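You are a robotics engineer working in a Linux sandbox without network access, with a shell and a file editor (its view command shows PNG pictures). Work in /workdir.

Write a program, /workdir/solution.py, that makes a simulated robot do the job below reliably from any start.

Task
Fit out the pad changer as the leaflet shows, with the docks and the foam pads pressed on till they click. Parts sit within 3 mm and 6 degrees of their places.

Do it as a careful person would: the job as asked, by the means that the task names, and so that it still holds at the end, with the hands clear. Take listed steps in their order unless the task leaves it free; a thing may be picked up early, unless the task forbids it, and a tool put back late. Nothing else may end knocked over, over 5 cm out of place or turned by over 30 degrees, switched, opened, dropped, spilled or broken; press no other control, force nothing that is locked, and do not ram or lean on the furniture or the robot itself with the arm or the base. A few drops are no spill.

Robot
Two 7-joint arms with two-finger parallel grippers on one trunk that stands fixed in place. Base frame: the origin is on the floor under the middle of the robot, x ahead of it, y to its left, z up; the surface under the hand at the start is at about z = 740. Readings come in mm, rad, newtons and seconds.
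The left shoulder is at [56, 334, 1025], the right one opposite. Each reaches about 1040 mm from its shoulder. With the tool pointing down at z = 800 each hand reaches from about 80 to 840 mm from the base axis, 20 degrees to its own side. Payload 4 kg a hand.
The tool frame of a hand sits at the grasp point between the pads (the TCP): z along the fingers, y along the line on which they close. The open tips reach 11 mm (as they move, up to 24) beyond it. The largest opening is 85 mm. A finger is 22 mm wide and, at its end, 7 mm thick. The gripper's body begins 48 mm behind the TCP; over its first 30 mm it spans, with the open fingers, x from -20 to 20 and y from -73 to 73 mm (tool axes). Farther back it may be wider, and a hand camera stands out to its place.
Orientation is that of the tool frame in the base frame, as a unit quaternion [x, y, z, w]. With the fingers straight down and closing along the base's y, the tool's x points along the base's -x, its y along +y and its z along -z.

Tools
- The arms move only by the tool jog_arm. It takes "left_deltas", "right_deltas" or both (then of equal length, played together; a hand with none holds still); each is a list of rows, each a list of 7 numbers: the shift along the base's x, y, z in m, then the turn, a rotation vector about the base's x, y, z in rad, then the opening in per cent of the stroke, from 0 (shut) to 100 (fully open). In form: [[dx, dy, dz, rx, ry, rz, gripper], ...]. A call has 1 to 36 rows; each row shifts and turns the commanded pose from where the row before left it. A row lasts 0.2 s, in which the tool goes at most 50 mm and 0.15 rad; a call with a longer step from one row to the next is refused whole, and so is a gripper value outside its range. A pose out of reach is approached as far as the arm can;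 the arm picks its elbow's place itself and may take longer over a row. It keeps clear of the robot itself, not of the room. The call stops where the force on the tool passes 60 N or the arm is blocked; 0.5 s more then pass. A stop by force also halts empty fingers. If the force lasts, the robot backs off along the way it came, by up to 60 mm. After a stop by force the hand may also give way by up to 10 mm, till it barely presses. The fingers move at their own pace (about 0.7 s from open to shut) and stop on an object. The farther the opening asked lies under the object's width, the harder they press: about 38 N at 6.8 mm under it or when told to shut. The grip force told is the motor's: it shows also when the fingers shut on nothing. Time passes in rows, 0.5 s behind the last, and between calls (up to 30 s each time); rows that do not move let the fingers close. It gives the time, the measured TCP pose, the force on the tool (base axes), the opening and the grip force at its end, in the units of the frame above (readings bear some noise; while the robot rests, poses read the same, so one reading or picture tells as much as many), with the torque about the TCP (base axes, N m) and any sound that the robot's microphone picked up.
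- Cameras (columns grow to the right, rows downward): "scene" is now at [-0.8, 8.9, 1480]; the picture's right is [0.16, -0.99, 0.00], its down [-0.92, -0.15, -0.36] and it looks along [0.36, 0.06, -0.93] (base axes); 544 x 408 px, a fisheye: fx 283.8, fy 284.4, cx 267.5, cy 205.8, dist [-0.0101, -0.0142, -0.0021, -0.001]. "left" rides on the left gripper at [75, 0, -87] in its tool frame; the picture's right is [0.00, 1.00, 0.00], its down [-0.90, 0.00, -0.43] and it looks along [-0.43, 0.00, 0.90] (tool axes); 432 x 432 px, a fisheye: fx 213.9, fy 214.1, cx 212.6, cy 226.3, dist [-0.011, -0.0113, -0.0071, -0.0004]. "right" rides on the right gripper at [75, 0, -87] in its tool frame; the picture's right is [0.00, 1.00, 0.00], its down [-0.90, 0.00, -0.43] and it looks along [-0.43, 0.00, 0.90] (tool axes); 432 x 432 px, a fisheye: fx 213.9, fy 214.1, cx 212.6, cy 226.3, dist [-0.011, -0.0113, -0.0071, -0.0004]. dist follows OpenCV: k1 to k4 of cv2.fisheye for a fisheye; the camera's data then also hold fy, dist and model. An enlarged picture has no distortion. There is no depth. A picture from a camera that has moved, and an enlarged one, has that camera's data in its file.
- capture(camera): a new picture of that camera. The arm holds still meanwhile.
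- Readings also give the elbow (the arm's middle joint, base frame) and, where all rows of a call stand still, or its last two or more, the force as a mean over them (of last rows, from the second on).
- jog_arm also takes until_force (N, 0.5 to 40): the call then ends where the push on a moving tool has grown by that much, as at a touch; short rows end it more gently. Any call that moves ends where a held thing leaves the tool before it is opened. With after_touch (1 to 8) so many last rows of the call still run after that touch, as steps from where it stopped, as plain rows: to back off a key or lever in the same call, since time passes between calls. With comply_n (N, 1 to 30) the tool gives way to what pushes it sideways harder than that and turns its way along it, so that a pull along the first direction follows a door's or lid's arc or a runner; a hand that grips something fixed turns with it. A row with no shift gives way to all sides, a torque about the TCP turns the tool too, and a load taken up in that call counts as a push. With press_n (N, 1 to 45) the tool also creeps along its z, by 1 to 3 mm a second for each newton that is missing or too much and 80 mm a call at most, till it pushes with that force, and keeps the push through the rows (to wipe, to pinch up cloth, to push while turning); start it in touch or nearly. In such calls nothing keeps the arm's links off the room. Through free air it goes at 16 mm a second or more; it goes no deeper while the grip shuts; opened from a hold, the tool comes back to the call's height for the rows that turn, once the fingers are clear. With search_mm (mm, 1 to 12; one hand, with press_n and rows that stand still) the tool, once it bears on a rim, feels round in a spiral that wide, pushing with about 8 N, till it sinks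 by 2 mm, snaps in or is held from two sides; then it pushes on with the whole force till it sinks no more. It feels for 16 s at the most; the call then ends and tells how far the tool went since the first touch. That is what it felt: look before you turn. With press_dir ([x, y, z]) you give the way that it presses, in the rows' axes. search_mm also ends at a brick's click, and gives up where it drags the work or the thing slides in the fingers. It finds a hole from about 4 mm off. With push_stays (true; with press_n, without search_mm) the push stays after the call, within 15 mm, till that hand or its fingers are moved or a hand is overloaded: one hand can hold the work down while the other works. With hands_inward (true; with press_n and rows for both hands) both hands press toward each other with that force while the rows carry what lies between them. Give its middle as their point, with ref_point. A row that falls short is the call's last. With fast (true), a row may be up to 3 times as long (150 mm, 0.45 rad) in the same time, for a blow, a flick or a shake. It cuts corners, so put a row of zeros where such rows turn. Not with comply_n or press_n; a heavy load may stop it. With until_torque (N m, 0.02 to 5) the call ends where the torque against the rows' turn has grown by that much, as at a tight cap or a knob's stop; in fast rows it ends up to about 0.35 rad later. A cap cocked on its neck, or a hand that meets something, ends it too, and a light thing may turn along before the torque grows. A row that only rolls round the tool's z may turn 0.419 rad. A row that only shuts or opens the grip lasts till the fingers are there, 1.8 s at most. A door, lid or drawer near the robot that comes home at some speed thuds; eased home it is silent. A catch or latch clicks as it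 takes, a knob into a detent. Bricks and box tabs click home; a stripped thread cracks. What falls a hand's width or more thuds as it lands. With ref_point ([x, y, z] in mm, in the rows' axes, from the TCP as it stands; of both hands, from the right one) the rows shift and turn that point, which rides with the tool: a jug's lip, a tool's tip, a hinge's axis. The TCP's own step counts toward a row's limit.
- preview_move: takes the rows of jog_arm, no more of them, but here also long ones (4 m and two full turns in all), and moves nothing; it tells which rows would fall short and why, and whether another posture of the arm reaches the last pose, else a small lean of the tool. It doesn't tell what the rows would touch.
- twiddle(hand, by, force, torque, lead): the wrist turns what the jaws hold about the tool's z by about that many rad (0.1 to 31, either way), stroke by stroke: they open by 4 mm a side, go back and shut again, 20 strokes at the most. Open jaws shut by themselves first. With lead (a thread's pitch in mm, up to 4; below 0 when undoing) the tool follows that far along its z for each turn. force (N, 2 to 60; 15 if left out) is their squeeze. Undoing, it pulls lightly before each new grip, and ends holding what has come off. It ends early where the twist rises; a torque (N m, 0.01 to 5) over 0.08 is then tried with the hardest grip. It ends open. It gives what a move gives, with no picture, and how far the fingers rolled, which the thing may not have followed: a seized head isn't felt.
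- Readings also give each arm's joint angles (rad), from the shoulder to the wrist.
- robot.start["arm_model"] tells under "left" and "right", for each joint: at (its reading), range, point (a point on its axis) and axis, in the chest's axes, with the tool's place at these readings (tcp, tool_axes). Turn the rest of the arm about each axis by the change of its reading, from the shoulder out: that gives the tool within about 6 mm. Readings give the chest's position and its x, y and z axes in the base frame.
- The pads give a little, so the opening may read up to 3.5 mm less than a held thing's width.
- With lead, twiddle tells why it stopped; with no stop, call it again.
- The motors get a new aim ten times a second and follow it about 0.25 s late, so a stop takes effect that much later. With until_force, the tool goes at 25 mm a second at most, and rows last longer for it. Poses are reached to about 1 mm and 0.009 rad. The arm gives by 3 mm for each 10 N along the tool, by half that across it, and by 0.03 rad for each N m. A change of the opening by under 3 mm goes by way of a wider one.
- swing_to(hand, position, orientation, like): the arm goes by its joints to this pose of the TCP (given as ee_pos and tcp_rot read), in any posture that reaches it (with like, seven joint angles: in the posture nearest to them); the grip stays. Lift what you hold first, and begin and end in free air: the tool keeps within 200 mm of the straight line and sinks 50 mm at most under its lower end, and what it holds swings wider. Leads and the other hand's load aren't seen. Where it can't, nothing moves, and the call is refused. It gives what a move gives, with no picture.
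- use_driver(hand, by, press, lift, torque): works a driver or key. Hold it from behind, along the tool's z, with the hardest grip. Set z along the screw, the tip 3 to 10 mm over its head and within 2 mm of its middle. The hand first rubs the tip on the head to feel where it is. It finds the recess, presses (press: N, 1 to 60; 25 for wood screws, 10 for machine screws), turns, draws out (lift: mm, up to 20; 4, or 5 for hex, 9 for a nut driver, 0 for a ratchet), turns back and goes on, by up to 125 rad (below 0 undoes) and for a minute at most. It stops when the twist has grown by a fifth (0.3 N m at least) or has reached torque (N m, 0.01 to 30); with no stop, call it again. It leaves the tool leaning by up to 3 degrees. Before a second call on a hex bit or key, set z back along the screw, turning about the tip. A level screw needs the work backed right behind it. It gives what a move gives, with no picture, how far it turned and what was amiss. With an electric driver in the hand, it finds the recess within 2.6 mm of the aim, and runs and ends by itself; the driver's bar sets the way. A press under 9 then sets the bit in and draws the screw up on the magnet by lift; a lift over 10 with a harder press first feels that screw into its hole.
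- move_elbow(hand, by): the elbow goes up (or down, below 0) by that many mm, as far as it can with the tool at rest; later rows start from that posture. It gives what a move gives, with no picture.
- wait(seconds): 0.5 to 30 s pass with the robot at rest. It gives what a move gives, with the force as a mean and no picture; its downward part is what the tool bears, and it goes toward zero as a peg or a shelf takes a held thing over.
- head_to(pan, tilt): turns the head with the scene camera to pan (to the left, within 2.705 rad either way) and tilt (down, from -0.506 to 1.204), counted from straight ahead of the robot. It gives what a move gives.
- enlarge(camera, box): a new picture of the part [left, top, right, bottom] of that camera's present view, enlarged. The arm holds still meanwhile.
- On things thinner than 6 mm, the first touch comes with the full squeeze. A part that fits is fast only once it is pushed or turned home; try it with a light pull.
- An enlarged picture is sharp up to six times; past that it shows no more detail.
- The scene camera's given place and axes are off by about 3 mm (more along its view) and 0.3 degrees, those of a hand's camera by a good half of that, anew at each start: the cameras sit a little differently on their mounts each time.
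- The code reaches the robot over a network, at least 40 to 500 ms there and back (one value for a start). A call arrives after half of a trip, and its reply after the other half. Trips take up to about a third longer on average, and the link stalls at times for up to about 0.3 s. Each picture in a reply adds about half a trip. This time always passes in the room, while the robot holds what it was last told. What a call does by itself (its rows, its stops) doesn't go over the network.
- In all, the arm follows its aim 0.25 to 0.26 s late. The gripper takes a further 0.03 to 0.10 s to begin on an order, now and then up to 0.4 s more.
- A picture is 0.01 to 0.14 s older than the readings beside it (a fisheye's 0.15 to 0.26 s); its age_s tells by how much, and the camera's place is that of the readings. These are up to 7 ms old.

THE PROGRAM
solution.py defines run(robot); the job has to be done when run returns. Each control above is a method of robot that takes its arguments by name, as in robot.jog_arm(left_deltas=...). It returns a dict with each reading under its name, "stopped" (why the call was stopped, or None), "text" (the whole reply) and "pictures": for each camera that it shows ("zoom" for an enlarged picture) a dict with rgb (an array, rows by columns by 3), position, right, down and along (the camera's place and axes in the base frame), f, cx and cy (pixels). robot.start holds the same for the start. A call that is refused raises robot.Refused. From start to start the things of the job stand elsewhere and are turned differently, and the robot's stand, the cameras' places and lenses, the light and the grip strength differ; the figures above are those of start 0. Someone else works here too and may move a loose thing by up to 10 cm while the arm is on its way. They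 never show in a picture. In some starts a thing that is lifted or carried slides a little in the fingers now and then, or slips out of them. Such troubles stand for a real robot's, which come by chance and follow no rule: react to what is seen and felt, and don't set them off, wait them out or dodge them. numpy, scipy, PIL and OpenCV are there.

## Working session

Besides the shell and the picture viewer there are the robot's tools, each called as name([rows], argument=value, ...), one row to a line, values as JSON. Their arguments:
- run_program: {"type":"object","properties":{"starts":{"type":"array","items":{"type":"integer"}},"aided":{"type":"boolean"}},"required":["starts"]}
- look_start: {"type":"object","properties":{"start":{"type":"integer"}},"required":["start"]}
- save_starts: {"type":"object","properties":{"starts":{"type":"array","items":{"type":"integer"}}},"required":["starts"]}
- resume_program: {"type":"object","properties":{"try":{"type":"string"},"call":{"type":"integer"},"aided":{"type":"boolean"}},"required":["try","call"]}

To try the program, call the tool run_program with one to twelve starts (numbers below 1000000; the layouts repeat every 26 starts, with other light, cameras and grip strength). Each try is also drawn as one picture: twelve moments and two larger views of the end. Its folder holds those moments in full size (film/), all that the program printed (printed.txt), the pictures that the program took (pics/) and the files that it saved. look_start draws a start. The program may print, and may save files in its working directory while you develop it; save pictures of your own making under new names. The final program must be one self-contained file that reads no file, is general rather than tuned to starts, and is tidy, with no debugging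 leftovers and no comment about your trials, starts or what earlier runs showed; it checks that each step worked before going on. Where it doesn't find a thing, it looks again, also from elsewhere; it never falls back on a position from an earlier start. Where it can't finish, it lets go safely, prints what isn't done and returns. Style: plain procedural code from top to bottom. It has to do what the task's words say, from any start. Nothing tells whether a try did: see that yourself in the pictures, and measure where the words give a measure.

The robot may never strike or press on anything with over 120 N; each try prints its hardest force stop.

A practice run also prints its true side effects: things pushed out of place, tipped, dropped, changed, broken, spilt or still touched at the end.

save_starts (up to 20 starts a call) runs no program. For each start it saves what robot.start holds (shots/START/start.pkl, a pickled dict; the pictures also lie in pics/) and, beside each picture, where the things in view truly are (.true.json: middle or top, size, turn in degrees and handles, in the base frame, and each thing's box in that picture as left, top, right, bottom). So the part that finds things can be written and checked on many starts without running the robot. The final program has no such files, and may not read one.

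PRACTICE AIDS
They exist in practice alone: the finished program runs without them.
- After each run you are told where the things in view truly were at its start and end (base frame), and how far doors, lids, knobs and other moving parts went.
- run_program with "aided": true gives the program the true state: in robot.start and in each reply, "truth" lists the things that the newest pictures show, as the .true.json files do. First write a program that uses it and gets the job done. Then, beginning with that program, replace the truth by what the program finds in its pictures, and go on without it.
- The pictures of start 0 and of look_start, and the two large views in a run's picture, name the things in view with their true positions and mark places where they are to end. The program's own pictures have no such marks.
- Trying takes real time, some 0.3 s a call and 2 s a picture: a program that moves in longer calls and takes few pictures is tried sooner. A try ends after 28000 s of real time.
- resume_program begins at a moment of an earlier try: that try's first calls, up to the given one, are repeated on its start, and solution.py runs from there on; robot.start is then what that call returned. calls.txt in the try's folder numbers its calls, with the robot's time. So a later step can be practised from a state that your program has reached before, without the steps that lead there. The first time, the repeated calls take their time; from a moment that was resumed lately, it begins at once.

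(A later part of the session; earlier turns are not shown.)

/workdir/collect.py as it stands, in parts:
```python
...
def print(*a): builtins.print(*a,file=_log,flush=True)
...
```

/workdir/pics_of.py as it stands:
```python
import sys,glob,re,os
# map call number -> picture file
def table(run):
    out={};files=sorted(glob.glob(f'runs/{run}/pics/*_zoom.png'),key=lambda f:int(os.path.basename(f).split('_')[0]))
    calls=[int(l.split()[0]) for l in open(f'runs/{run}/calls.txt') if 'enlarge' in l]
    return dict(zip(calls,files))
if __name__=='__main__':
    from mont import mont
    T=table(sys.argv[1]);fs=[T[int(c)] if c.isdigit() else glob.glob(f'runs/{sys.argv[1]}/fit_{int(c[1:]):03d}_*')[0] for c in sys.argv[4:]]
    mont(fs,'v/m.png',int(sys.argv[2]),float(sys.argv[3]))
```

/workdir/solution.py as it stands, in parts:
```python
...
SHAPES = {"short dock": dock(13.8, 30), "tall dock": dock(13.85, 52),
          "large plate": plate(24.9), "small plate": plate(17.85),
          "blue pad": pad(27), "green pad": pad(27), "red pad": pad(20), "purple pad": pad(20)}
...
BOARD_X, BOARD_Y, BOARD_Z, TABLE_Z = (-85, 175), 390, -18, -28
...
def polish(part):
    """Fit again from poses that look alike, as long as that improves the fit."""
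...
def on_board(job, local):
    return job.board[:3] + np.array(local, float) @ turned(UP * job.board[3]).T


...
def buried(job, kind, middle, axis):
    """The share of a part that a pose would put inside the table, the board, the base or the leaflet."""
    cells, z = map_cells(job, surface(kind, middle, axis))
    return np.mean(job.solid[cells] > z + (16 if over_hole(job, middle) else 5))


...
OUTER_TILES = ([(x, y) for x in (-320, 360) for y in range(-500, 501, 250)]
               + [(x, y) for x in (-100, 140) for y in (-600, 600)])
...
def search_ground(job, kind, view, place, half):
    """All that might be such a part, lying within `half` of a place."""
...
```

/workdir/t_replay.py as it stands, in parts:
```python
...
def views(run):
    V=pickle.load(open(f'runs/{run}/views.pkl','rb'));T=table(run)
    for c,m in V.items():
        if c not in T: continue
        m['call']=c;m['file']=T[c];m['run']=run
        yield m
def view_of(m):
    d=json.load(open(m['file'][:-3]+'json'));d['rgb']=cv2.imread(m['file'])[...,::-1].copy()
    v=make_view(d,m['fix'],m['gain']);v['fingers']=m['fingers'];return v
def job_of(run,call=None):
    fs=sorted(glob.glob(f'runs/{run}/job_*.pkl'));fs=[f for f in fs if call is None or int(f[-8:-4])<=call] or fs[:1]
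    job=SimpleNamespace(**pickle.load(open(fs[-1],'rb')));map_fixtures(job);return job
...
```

View /workdir/v/m.png

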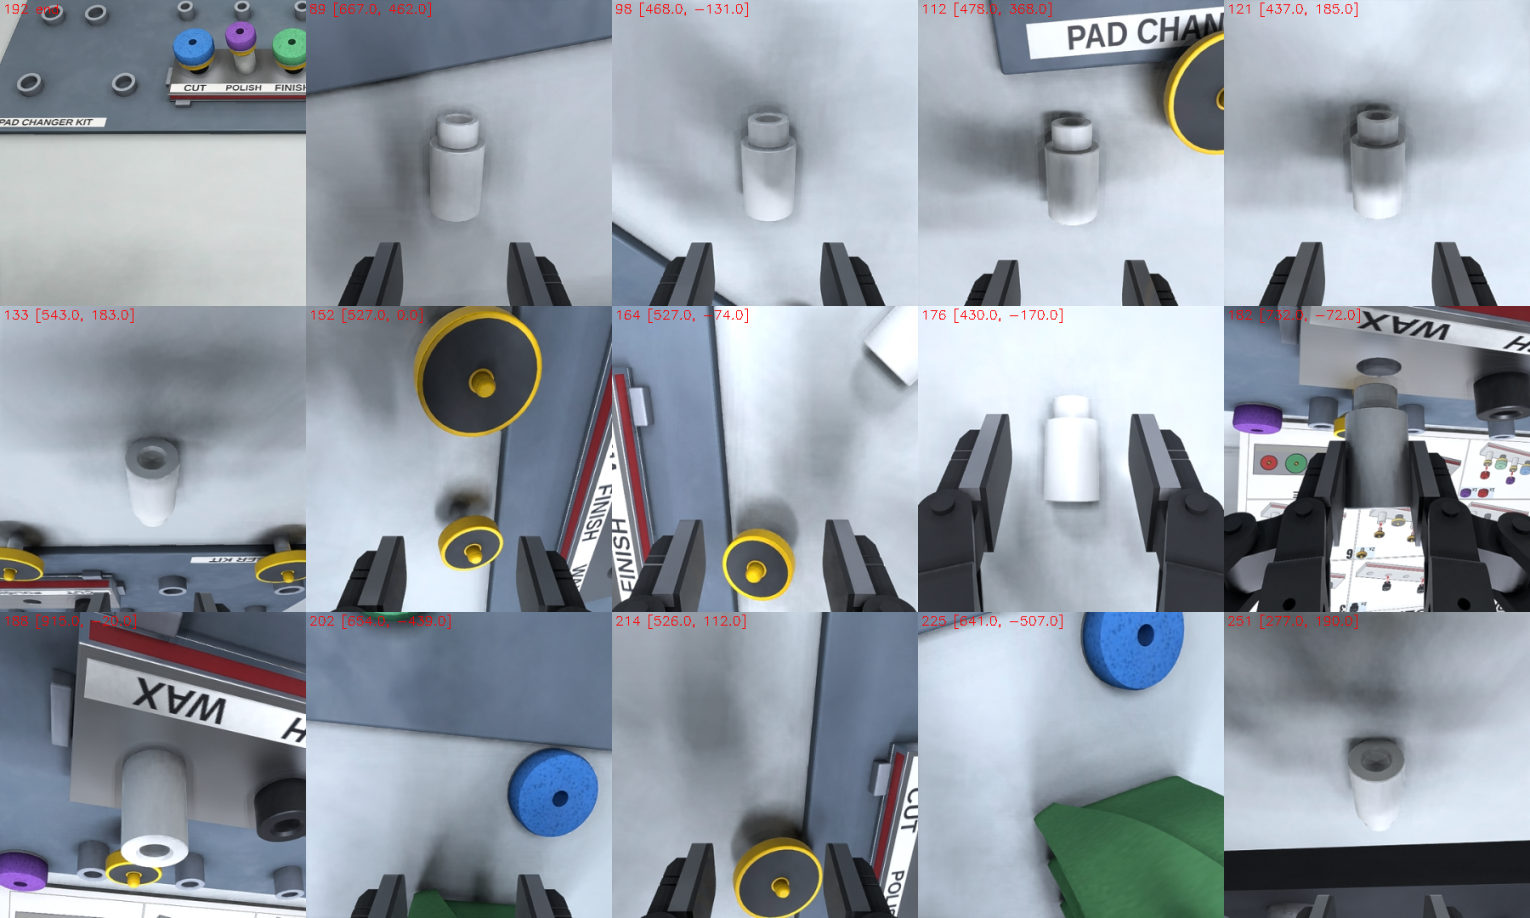

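```bash
cd /workdir; cp solution.py /tmp/solution_v2.py; cat > t_outer.py <<'EOF'
from t_replay import *
for run in sys.argv[1:]:
    job=job_of(run,0);job.loose=[];seen=set();out=[]
    for m in views(run):
        k=[t for t in OUTER_TILES if np.linalg.norm(m['place']-on_board(job,[*t,TABLE_Z]))<.1]
        if m['camera']!='scene' or not k or k[0] in seen: continue
        seen.add(k[0]);v=view_of(m)
        for kind in SHAPES:
            for p in search_ground(job,kind,v,m['place'],(130,135)):
                if p['score']>.25:
                    p=polish(p);s=p['score']-2*buried(job,kind,p['middle'],p['axis']);L=(p['middle']-job.board[:3]).round()
                    if s>.36 and not(-230<L[0]<270 and abs(L[1])<500): out.append((round(s,2),kind,L[:2].tolist()))
    if seen: print(run,len(seen),*sorted(out,reverse=True)[:7],sep='; ',flush=True)
EOF
export OMP_NUM_THREADS=1; R=$(cd runs; grep -l "hunt >" 01[4-9]*/log.txt 020*/log.txt | xargs dirname); echo $R
set -- $R; python3 t_outer.py $1 $3 $5 > /tmp/o1 2>&1 & python3 t_outer.py $2 $4 $6 > /tmp/o2 2>&1; wait; cat /tmp/o1 /tmp/o2 | sed 's/np.float64//g'
```

```text
016_start30 016_start36 018_start30 019_start53
016_start30; 14; ((0.51), 'tall dock', [458.0, 332.0]); ((0.5), 'tall dock', [458.0, -214.0]); ((0.44), 'short dock', [-151.0, 736.0]); ((0.4), 'green pad', [59.0, -607.0]); ((0.4), 'green pad', [59.0, -607.0]); ((0.39), 'short dock', [-403.0, 459.0]); ((0.38), 'tall dock', [-403.0, -464.0])
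018_start30; 14; ((0.51), 'tall dock', [458.0, 332.0]); ((0.5), 'tall dock', [459.0, -215.0]); ((0.41), 'tall dock', [-52.0, 682.0]); ((0.41), 'short dock', [-131.0, 723.0]); ((0.39), 'tall dock', [-81.0, 634.0]); ((0.38), 'short dock', [-403.0, 541.0]); ((0.37), 'tall dock', [398.0, -206.0])
016_start36; 14; ((0.52), 'short dock', [-399.0, 446.0]); ((0.52), 'short dock', [-399.0, 446.0]); ((0.52), 'short dock', [-399.0, 446.0]); ((0.46), 'tall dock', [460.0, -257.0]); ((0.45), 'tall dock', [-73.0, 649.0]); ((0.43), 'tall dock', [397.0, 280.0]); ((0.41), 'tall dock', [448.0, 279.0])
019_start53; 14; ((0.47), 'tall dock', [-76.0, 630.0]); ((0.46), 'tall dock', [458.0, 286.0]); ((0.45), 'green pad', [49.0, -606.0]); ((0.45), 'green pad', [49.0, -606.0]); ((0.45), 'green pad', [49.0, -606.0]); ((0.44), 'tall dock', [458.0, -269.0]); ((0.43), 'tall dock', [-75.0, 634.0])
```

```bash
cd /workdir; md5sum solution.py /tmp/solution_v2.py; wc -l solution.py; ls; cat solution.py | sed -n 1,400p
```

```text
27e366a6dd01f02132fd39efea2b33fd  solution.py
27e366a6dd01f02132fd39efea2b33fd  /tmp/solution_v2.py
1473 solution.py
brief.py
build.sh
collect.py
data
dev.py
endview.py
extra
goes.py
lib0.py
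lib1.py
lib2.py
mont.py
odd.py
pics
pics_of.py
runs
shots
show.py
solution.py
src
start0
t_arm.py
t_avg.py
t_cache.py
t_cal.py
t_coarse.py
t_col.py
t_common.py
t_dark.py
t_dim.py
t_false.py
t_false_show.py
t_fitc.py
t_hand.py
t_head.py
t_head2.py
t_leaf.py
t_off.py
t_outer.py
t_pad.py
t_pad2.py
t_plan.py
t_prof.py
t_replay.py
t_setup.py
t_synth.py
t_w2.py
t_white.py
t_x.py
truth.py
v
"""Fit out the pad changer: docks into the base, backing plates into the docks, pads on top.

Every part is a body of revolution, so its pose is a middle and an axis (pointing to its top).
Poses come from fitting the part's outline to the edges in enlarged pictures. Lengths are in mm.
"""
from contextlib import suppress
from functools import lru_cache
from types import SimpleNamespace

import cv2
import numpy as np
from scipy.spatial.distance import cdist
from scipy.spatial.transform import Rotation

cv2.setNumThreads(1)
UP = np.array([0.0, 0.0, 1.0])


# ---------------------------------------------------------------- the kit

def shape(outer, bore, rims, skin, grip, pinch):
    """Describe a part by (radius, height) pairs, with heights counted from its lower end.

    outer, bore: the profile; rims: circles that show as edges, with their weight when not in silhouette;
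    skin: circles that have (1) or lack (0) the part's colour, and how far they face up (1) or down (-1);
    grip: the band the fingers may hold; pinch: the heights of two faces to pinch, and how near to the
    axis the fingertips go for that.
    """
    outer, bore = np.array(outer, float), np.array(bore, float)
    height = outer[-1, 1]
    levels = np.arange(-1, round(height * 5) + 2) / 5
    solid = np.where((levels > 0.1) & (levels < height - 0.1), 1, 0)
    walls = [(a, b) for a, b in zip(outer, outer[1:]) if b[1] - a[1] > 2]

    def circles(rows, spacing):
        """Rows of place, direction (the tangent or, if a slope is given, the normal), value and length."""
        out = []
        for r, z, value, *slope in rows:
            n = max(12, round(2 * np.pi * r / spacing))
            t = (np.arange(n) + 0.5) * 2 * np.pi / n
            radial, ones = np.stack([np.cos(t), np.sin(t), 0 * t], 1), np.ones((n, 1))
            way = radial * np.sqrt(1 - slope[0] ** 2) + UP * slope[0] if slope else np.cross(UP, radial)
            out.append(np.hstack([radial * r + UP * z, way, ones * value, ones * 2 * np.pi * r / n]))
        return np.vstack(out)

    slices = [(np.interp(z, outer[:, 1], outer[:, 0]), z, 0) for z in np.linspace(0, height, round(height / 4) + 1)]
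    slices += [(r, z, 0) for r, z in outer] + [(outer[:, 0].max() / 2, grip[1], 0)]
    return dict(height=height, radius=outer[:, 0].max(), walls=walls, grip=np.array(grip) - height / 2, pinch=pinch,
                outside=np.interp(levels, outer[:, 1], outer[:, 0]) * solid,
                inside=np.interp(levels, bore[:, 1], bore[:, 0]),
                rims=circles(rims, 1.8), skin=circles(skin, 4), hull=circles(slices, 5)[:, :3])


def dock(r, height):
    return shape(outer=[(9.3, 0), (10.2, 0.9), (10.2, 11.9), (r, 12), (r, height)],
                 bore=[(6.5, 0), (6.5, height - 1.5), (8, height)],
                 rims=[(10.2, 0.5, 1), (6.5, 0, 1), (r, 12.4, 1), (r, height, 1), (6.5, height - 1.5, 0.7),
                       (7.8, height, 0.3)],
                 skin=[(8.4, 0, 1, -1), (10.2, 6, 1, 0), (12.3, 11.9, 1, -1), (11, height, 1, 1),
                       *[(r, z, 1, 0) for z in range(16, height - 3, 5)]],
                 grip=(12, height), pinch=(0, height, -6))


def plate(r):
    return shape(outer=[(5, 0), (6, 1), (6, 19.9), (11, 20), (r, 24), (r, 33.3), (r - 2, 34), (4, 34.1), (4, 39),
                        (2.5, 42)],
                 bore=[(-1, 0), (-1, 42)],
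                 rims=[(5.5, 0.5, 1), (6.2, 19.7, 1), (r, 24.3, 1), (r, 33.3, 0.6), (r - 2, 34, 1), (5, 34, 1),
                       (3.2, 41.3, 0.6)],
                 skin=[(6, 8, 0, 0), (r / 2 + 5.5, 22, 1, -0.92), (r, 26, 1, 0), (r, 30, 1, 0),
                       (r / 2 + 2, 34.1, 0, 1), (4, 37, 1, 0), (1.5, 42, 1, 1)],
                 grip=(24, 33), pinch=(21, 34, r - 10))


def pad(r):
    return shape(outer=[(r - 1.4, 0), (r - 1.2, 2), (r, 5), (r, 17), (r - 1.3, 20)], bore=[(5, 0), (5, 20)],
                 rims=[(r - 1.4, 0, 0.5), (5, 0, 1.5), (r - 1.2, 2, 1), (r, 5, 0), (r, 17, 0), (r - 1.3, 20, 0.3),
                       (5, 20, 3)],
                 skin=[(r / 2 + 3, 0, 0, -1), (r, 7, 1, 0), (r, 15, 1, 0), (r / 2 + 3, 20, 1, 1)],
                 grip=(4, 18), pinch=(0, 20, r - 18))


SHAPES = {"short dock": dock(13.8, 30), "tall dock": dock(13.85, 52),
          "large plate": plate(24.9), "small plate": plate(17.85),
          "blue pad": pad(27), "green pad": pad(27), "red pad": pad(20), "purple pad": pad(20)}
# Hue (degrees), its tolerance and the least saturation of the coloured parts.
HUES = {"large plate": (47, 16, 0.45), "small plate": (47, 16, 0.45), "blue pad": (212, 18, 0.5),
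        "green pad": (140, 30, 0.3), "red pad": (2, 18, 0.45), "purple pad": (277, 24, 0.3)}

# The kit board, in a frame at the middle of the base's top face: x away from the label, y to the left.
BOARD_X, BOARD_Y, BOARD_Z, TABLE_Z = (-85, 175), 390, -18, -28
BASE_X, BASE_Y = 40, 135
HOLES = [(8, 99), (8, 33), (8, -33), (8, -99)]
HOLE_RADIUS = 10.6
# Holders on the board: x, y, radius, height.
HOLDERS = [(120, 135, 11.5, 22), (120, 50, 11.5, 22), (120, -40, 11.5, 22), (120, -115, 11.5, 22),
           (115, 335, 15.7, 14), (115, 270, 15.7, 14), (-15, 330, 15.7, 14), (-15, 200, 15.7, 14),
           (120, -250, 2.5, 8), (120, -335, 2.5, 8), (-5, -210, 2.5, 8), (-5, -310, 2.5, 8)]
BOARD_COLOUR = np.array([76, 88, 100])
LEAFLET_Y, LEAFLET_HEIGHT, LEAFLET_LEAN = 212, 302, 0.5

# The leaflet's steps in their order. Each seat: part, hole (from the left), height of the part's
# middle over the base, how deep it goes in, and whether it clicks.
STEPS = [[("short dock", 0, 3, 12, True), ("short dock", 2, 3, 12, True)],
         [("tall dock", 1, 14, 12, True), ("tall dock", 3, 14, 12, True)],
         [("large plate", 0, 19, 20, False), ("large plate", 2, 19, 20, False)],
         [("small plate", 1, 41, 20, False), ("small plate", 3, 41, 20, False)],
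         [("blue pad", 0, 42, 8, True), ("green pad", 2, 42, 8, True)],
         [("purple pad", 1, 64, 8, True), ("red pad", 3, 64, 8, True)]]


def unit(v):
    return v / (np.linalg.norm(v, axis=-1, keepdims=True) + 1e-12)


def turned(rotvec):
    return Rotation.from_rotvec(rotvec).as_matrix()


def angle(a, b):
    return np.degrees(np.arccos(np.clip(a @ b, -1, 1)))


def frame_about(axis, toward):
    """Columns x, y, z with z along the axis and x as near to `toward` as it can be."""
    x = unit(toward - (toward @ axis) * axis + [1e-7, 2e-7, 3e-7])
    x = unit(x - (x @ axis) * axis)
    return np.stack([x, np.cross(axis, x), axis], 1)


def surface(kind, middle, axis):
    """Points all over a part."""
    form = SHAPES[kind]
    return middle + (form["hull"] - UP * form["height"] / 2) @ frame_about(axis, np.ones(3)).T


@lru_cache(maxsize=4000)
def seen_from(kind, layer, elevation, distance):
    """The rows of a part's edges (or skin) that show from an eye in the part's own x-z plane."""
    form = SHAPES[kind]
    eye = np.array([np.cos(elevation), 0, np.sin(elevation)]) * distance
    rows = [form[layer]]
    for (r0, z0), (r1, z1) in form["walls"] if layer == "rims" else []:
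        cos = (r0 + (r1 - r0) * (eye[2] - z0) / (z1 - z0)) / (eye[0] + 1e-6)
        if abs(cos) < 0.97:
            length = np.hypot(r1 - r0, z1 - z0)
            n = round(length / 1.8)
            share = (np.arange(n)[:, None] + 0.5) / n
            for sin in (np.sqrt(1 - cos ** 2), -np.sqrt(1 - cos ** 2)):
                run = np.array([(r1 - r0) * cos, (r1 - r0) * sin, z1 - z0])
                rows.append(np.hstack([[r0 * cos, r0 * sin, z0] + share * run,
                                       np.tile([*run / length, 1, length / n], (n, 1))]))
    rows = np.vstack(rows)
    ahead = np.array([-2.8, -1.6, -0.8, 0.8, 1.6, 2.8, 4.5, 7, 10, 13, 16, 20, 24, 28, 33, 38, 44])
    rays = unit(eye - rows[:, :3])
    probes = rows[:, None, :3] + ahead[:, None] * rays[:, None]
    level = np.clip(np.round(probes[..., 2] * 5).astype(int) + 1, 0, len(form["outside"]) - 1)
    radius = np.hypot(probes[..., 0], probes[..., 1])
    solid = (radius < form["outside"][level] - 0.1) & (radius > form["inside"][level] + 0.1)
    if layer == "rims":
        rows[:, 6] = np.maximum(rows[:, 6], ~solid[:, ahead < 0].any(1))
        return rows[~solid[:, ahead > 0].any(1) & (rows[:, 6] > 0)]
    rows[:, 7] *= (rows[:, 3:6] * rays).sum(1)
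    return rows[~solid[:, ahead > 0].any(1) & (rows[:, 7] > 0)]


def outline(kind, middle, axis, eye, layer="rims"):
    """The points of a part's edges (or skin) seen from an eye: places, directions, values, sizes."""
    foot = middle - axis * SHAPES[kind]["height"] / 2
    frame = frame_about(axis, eye - foot)
    x, _, z = (eye - foot) @ frame
    rows = seen_from(kind, layer, round(np.arctan2(z, x) * 30) / 30, 1.2 ** round(np.log(np.hypot(x, z)) / np.log(1.2)))
    return foot + rows[:, :3] @ frame.T, rows[:, 3:6] @ frame.T, rows[:, 6], rows[:, 7]


def line(a, b, spacing):
    a, b = np.array(a, float), np.array(b, float)
    n = round(np.linalg.norm(b - a) / spacing)
    return [[*(a + (b - a) * (i + 0.5) / n), *unit(b - a)] for i in range(n)]


def board_outline():
    """The edges of the base and the board that show from above: places and directions."""
    rows = []
    for (x0, x1), y, z, spacing in (((-BASE_X, BASE_X), BASE_Y, 0, 5), (BOARD_X, BOARD_Y, BOARD_Z, 10)):
        corners = [[x0, -y, z], [x1, -y, z], [x1, y, z], [x0, y, z], [x0, -y, z]]
        for a, b in zip(corners, corners[1:]):
            rows += line(a, b, spacing)
    circles = [(x, y, 0, HOLE_RADIUS) for x, y in HOLES]
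    circles += [(x, y, BOARD_Z + height, r - wall) for x, y, r, height in HOLDERS if r > 5 for wall in (0, 5)]
    for x, y, z, r in circles:
        for t in np.arange(24) * np.pi / 12:
            rows.append([x + r * np.cos(t), y + r * np.sin(t), z, -np.sin(t), np.cos(t), 0])
    return np.array(rows)[:, :3], np.array(rows)[:, 3:]


def leaflet_outline():
    """The leaflet's border and panel lines, from the middle of its lower edge."""
    up, left = np.array([np.sin(LEAFLET_LEAN), 0, np.cos(LEAFLET_LEAN)]), np.array([0, 1.0, 0])
    rows = []
    for v in (0, 96, 184, 272, LEAFLET_HEIGHT):
        rows += line(v * up - LEAFLET_Y * left, v * up + LEAFLET_Y * left, 8)
    for u in (-LEAFLET_Y, -67.5, 67.5, LEAFLET_Y):
        rows += line(u * left, u * left + 272 * up, 8)
    return np.array(rows)[:, :3], np.array(rows)[:, 3:]


# ---------------------------------------------------------------- pictures

def make_view(picture, fix, gain):
    """Prepare an enlarged picture, allowing for the camera's error (shift and turn, in its axes) and cast."""
    tone = cv2.GaussianBlur(16 * np.sqrt(picture["rgb"].astype(np.float32) + 6), (0, 0), 0.8)
    view = dict(rgb=(picture["rgb"] * gain).astype(np.float32), tone=tone, fingers=None,
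                f=picture["f"], centre=np.array([picture["cx"], picture["cy"]]),
                told_eye=np.array(picture["position"], float),
                told_axes=np.stack([picture[k] for k in ("right", "down", "along")], 1),
                dx=cv2.Scharr(tone, -1, 1, 0) / 32, dy=cv2.Scharr(tone, -1, 0, 1) / 32)
    view["busy"] = cv2.dilate(np.sqrt((view["dx"] ** 2 + view["dy"] ** 2).sum(-1)), np.ones((3, 3)))
    return correct(view, fix)


def correct(view, fix):
    view["fix"] = fix
    view["eye"] = view["told_eye"] + view["told_axes"] @ fix[:3]
    view["axes"] = view["told_axes"] @ turned(fix[3:])
    return view


def project(view, points):
    q = (points - view["eye"]) @ view["axes"]
    return q[..., :2] / np.maximum(q[..., 2:], 1) * view["f"] + view["centre"]


def sample(image, pixels):
    pixels = pixels.astype(np.float32)
    return cv2.remap(image, pixels[..., 0], pixels[..., 1], cv2.INTER_LINEAR, borderMode=cv2.BORDER_REPLICATE)


def in_sight(view, points):
    """Which points lie inside the picture and are not hidden by the hand's own fingers."""
    pixels = project(view, points)
    seen = ((pixels > 2) & (pixels < np.array(view["rgb"].shape[1::-1]) - 3)).all(-1)
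    if view["fingers"]:
        tcp, rotation, boxes = view["fingers"]
        start = (view["eye"] - tcp) @ rotation
        ray = (points - view["eye"]) @ rotation + 1e-9
        cuts = (boxes[:, :, None] - start) / ray
        enter, leave = cuts.min(1).max(-1), cuts.max(1).min(-1)
        seen &= ~((enter < leave) & (enter < 1) & (leave > 0)).any(0)
    return seen


def colour_match(view, pixels, kind):
    """How well each pixel has the part's colour, from 0 to 1."""
    hue, saturation, value = np.moveaxis(cv2.cvtColor(sample(view["rgb"], pixels), cv2.COLOR_RGB2HSV), -1, 0)
    if kind == "short dock":
        return np.clip((110 - value) / 40, 0, 1) * np.clip((25 - saturation * value) / 8, 0, 1)
    if kind == "tall dock":
        darkest = 25 if view["fingers"] else 65  # White looks grey in the hand's shadow.
        return np.clip((value / darkest - 1) / 0.6, 0, 1) * np.clip((0.21 - saturation) / 0.07, 0, 1)
    middle, spread, least = HUES[kind]
    off = abs((hue - middle + 180) % 360 - 180)
    return np.clip((spread - off) / 5, 0, 1) * np.clip((saturation - least) / 0.1, 0, 1) * np.clip(value / 15 - 1, 0, 1)


def match_edges(view, points, directions, sigma):
    """Seek an edge across each point, about sigma away at most.

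    Gives the direction of the search, the distance to the edge, how well it fits, and the share of
    the point's length that the picture shows.
    """
    rays = points - view["eye"]
    across = np.cross(directions, unit(rays))
    shown = np.linalg.norm(across, axis=1) * in_sight(view, points)
    across = unit(across)
    pixels = project(view, points)
    tangent = unit(project(view, points + 0.1 * directions) - pixels)
    normal = tangent[:, ::-1] * [-1, 1]
    scale = ((project(view, points + across) - pixels) * normal).sum(1) + 1e-9
    width = max(sigma * np.median(abs(scale)), 1.0)
    steps = np.arange(-int(2 * width) - 4, int(2 * width) + 5)
    grid = pixels[:, None] + steps[:, None] * normal[:, None]
    dx, dy = sample(view["dx"], grid), sample(view["dy"], grid)
    nx, ny = normal.astype(np.float32).T[:, :, None, None]
    strength = np.sqrt(((dx * nx + dy * ny) ** 2).sum(-1))
    slant = np.sqrt(((dy * nx - dx * ny) ** 2).sum(-1))
    nearby = cv2.dilate(strength, np.ones((1, 7), np.uint8))
    fit = strength ** 2 / (strength ** 2 + 1.2 + 6 * slant ** 2) * np.minimum(1, 2 * strength / (nearby + 1e-6))
    before, here, after = strength[:, :-2], strength[:, 1:-1], strength[:, 2:]
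    peak = (here >= before) & (here > after)
    offset = steps[1:-1] + np.where(peak, (after - before) / (4 * here - 2 * before - 2 * after + 1e-6), 0)
    fit = fit[:, 1:-1] * peak * np.exp(-0.5 * (offset / width) ** 2)
    best = np.arange(len(points)), fit.argmax(1)
    return across, offset[best] / scale, fit[best], shown


def pixel_weight(view, place):
    """The weight of one edge point: the inverse square of its expected error."""
    return 1 / (0.3 ** 2 + (np.linalg.norm(place - view["eye"]) / view["f"]) ** 2)


def score_part(kind, middle, axis, view):
    """How well a pose explains a picture, from 0 to 1: by edges of every direction, colour and a plain skin."""
    points, directions, weights, lengths = outline(kind, middle, axis, view["eye"])
    across, _, fit, shown = match_edges(view, points, directions, 0.5)
    weights = weights * lengths
    ways = (across @ view["axes"][:, :2] @ [np.cos(np.arange(6) * np.pi / 6), np.sin(np.arange(6) * np.pi / 6)]) ** 4
    shares = (fit * shown * weights) @ ways / np.maximum((shown * weights) @ ways, 0.5 * weights @ ways)
    edges = np.sqrt(shares.mean() * shares.min())
    skin, _, coloured, areas = outline(kind, middle, axis, view["eye"], "skin")
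    areas = areas * in_sight(view, skin)
    if areas @ coloured == 0:
        return 0.0
    pixels = project(view, skin)
    wrong = abs(colour_match(view, pixels[None], kind)[0] - coloured)
    colour = (min(1, 1.15 - np.average(wrong, weights=areas))
              * min(1, 1.5 - 1.5 * np.average(wrong, weights=areas * coloured)))
    scale = view["f"] / np.linalg.norm(middle - view["eye"])
    inner = (areas * coloured > 0) & (cdist(pixels, project(view, points)).min(1) > 1.2 * scale + 3)
    clutter = np.clip(sample(view["busy"], pixels[None])[0, inner] / 12 - 1.4, 0, 3).sum() / (inner.sum() + 3)
    return edges * colour * np.clip(1.1 - 1.5 * clutter, 0.2, 1)


def fit_part(kind, middle, axis, view, prior=None, sigmas=(2.8, 2, 1.4, 1, 0.7, 0.5)):
    """Move a pose onto the edges in a view. prior(middle, axis) gives extra (row, value) equations."""
    for sigma in sigmas:
        points, directions, weights, _ = outline(kind, middle, axis, view["eye"])
        across, miss, fit, shown = match_edges(view, points, directions, sigma)
        slope = np.hstack([across, np.cross(points - middle, across)])
        weights = weights * fit * shown * pixel_weight(view, middle) * 0.2
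        matrix, vector = np.diag([0.02] * 3 + [30.0] * 3) + slope.T * weights @ slope, slope.T @ (weights * miss)
        for row, value in prior(middle, axis) if prior else []:
            matrix += np.outer(row, row)
            vector += row * value
        step = np.linalg.solve(matrix, vector)
        middle, axis = middle + step[:3], turned(step[3:]) @ axis
    return dict(kind=kind, middle=middle, axis=axis, view=view, prior=prior, ray=unit(middle - view["eye"]),
                score=score_part(kind, middle, axis, view))


def flatten(view, place, frame, half, step):
    """Redraw a picture on a plane through a place; gives its points, their pixels and the run of its edges."""
    u, v = (np.arange(-round(h / step), round(h / step) + 1) * step for h in half)
    grid = place + u[:, None, None] * frame[:, 0] + v[None, :, None] * frame[:, 1]
    pixels = project(view, grid)
    blur = 0.35 * step * view["f"] / np.linalg.norm(place - view["eye"])
    tone = sample(cv2.GaussianBlur(view["tone"], (0, 0), blur), pixels)
    slopes = cv2.Scharr(tone, -1, 0, 1) / 32, cv2.Scharr(tone, -1, 1, 0) / 32
    softness = (sum(slope * cv2.GaussianBlur(slope, (0, 0), 3) for slope in slopes).sum(-1)
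                / sum(slope ** 2 + 1e-6 for slope in slopes).sum(-1))
    du, dv = (slope * np.clip(1 - softness, 0, 1)[..., None] for slope in slopes)  # Soft shadows are no edges.
    energy = (du ** 2 + dv ** 2).sum(-1)
    runs = np.stack([(dv ** 2 - du ** 2).sum(-1), -2 * (du * dv).sum(-1)], -1)
    runs /= (0.7 * energy + 0.3 * cv2.dilate(energy, np.ones((3, 3))) + 3)[..., None]
    runs *= ((pixels > 0) & (pixels < view["rgb"].shape[1::-1])).all(-1)[..., None]
    return grid, pixels, cv2.GaussianBlur(runs, (0, 0), 0.7)


def on_plane(view, place, frame, points):
    """Where points appear on that plane."""
    eye, rays = (view["eye"] - place) @ frame, (points - view["eye"]) @ frame
    return eye[:2] - rays[:, :2] * eye[2] / rays[:, 2:]


def stamp(template, spots, values, step):
    """Add values to a template whose middle is the plane's origin."""
    cells = np.round(spots / step).astype(int) + np.array(template.shape[:2]) // 2
    inside = ((cells >= 0) & (cells < template.shape[:2])).all(1)
    np.add.at(template, tuple(cells[inside].T), values[inside])


def stamp_edges(template, view, place, frame, points, directions, weights, step):
    spots = on_plane(view, place, frame, points)
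    run = on_plane(view, place, frame, points + directions) - spots
    weights = weights * np.linalg.norm(run, axis=1)
    double = 2 * np.arctan2(run[:, 1], run[:, 0])
    values = np.stack([np.cos(double), np.sin(double)], 1) * weights[:, None] / (weights.sum() + 1e-9)
    stamp(template[..., :2], spots, values, step)


def sphere(count, level):
    """Directions spread evenly all round, from straight up to straight down, and some more that are level."""
    z = np.append(np.linspace(1, -1, count), np.zeros(level))
    t = np.append(np.arange(count) * np.pi * (3 - np.sqrt(5)), np.arange(level) * 2 * np.pi / level)
    return np.stack([np.sqrt(1 - z ** 2) * np.cos(t), np.sqrt(1 - z ** 2) * np.sin(t), z], 1)


def around(u, v, reach):
    return slice(max(u - reach, 0), u + reach + 1), slice(max(v - reach, 0), v + reach + 1)


def guesses(kind, view, place, half, axes, normal=None, spots=1, step=1.4):
    """Slide the part's outline over a picture, for each axis; gives the best poses at the best spots."""
    frame = frame_about(unit(view["eye"] - place) if normal is None else normal, np.array([1.0, 0, 0]))
    slant = abs(unit(view["eye"] - place) @ frame[:, 2])
    rim = round(np.hypot(SHAPES[kind]["radius"], SHAPES[kind]["height"] / 2) / slant / step) + 2
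    grid, pixels, runs = flatten(view, place, frame, np.array(half) + rim * step, step)
    colour = colour_match(view, pixels, kind).astype(np.float32)
    area = cv2.blur(colour, (rim, rim))[rim:-rim, rim:-rim] > 0.12
    if not area.any():
```

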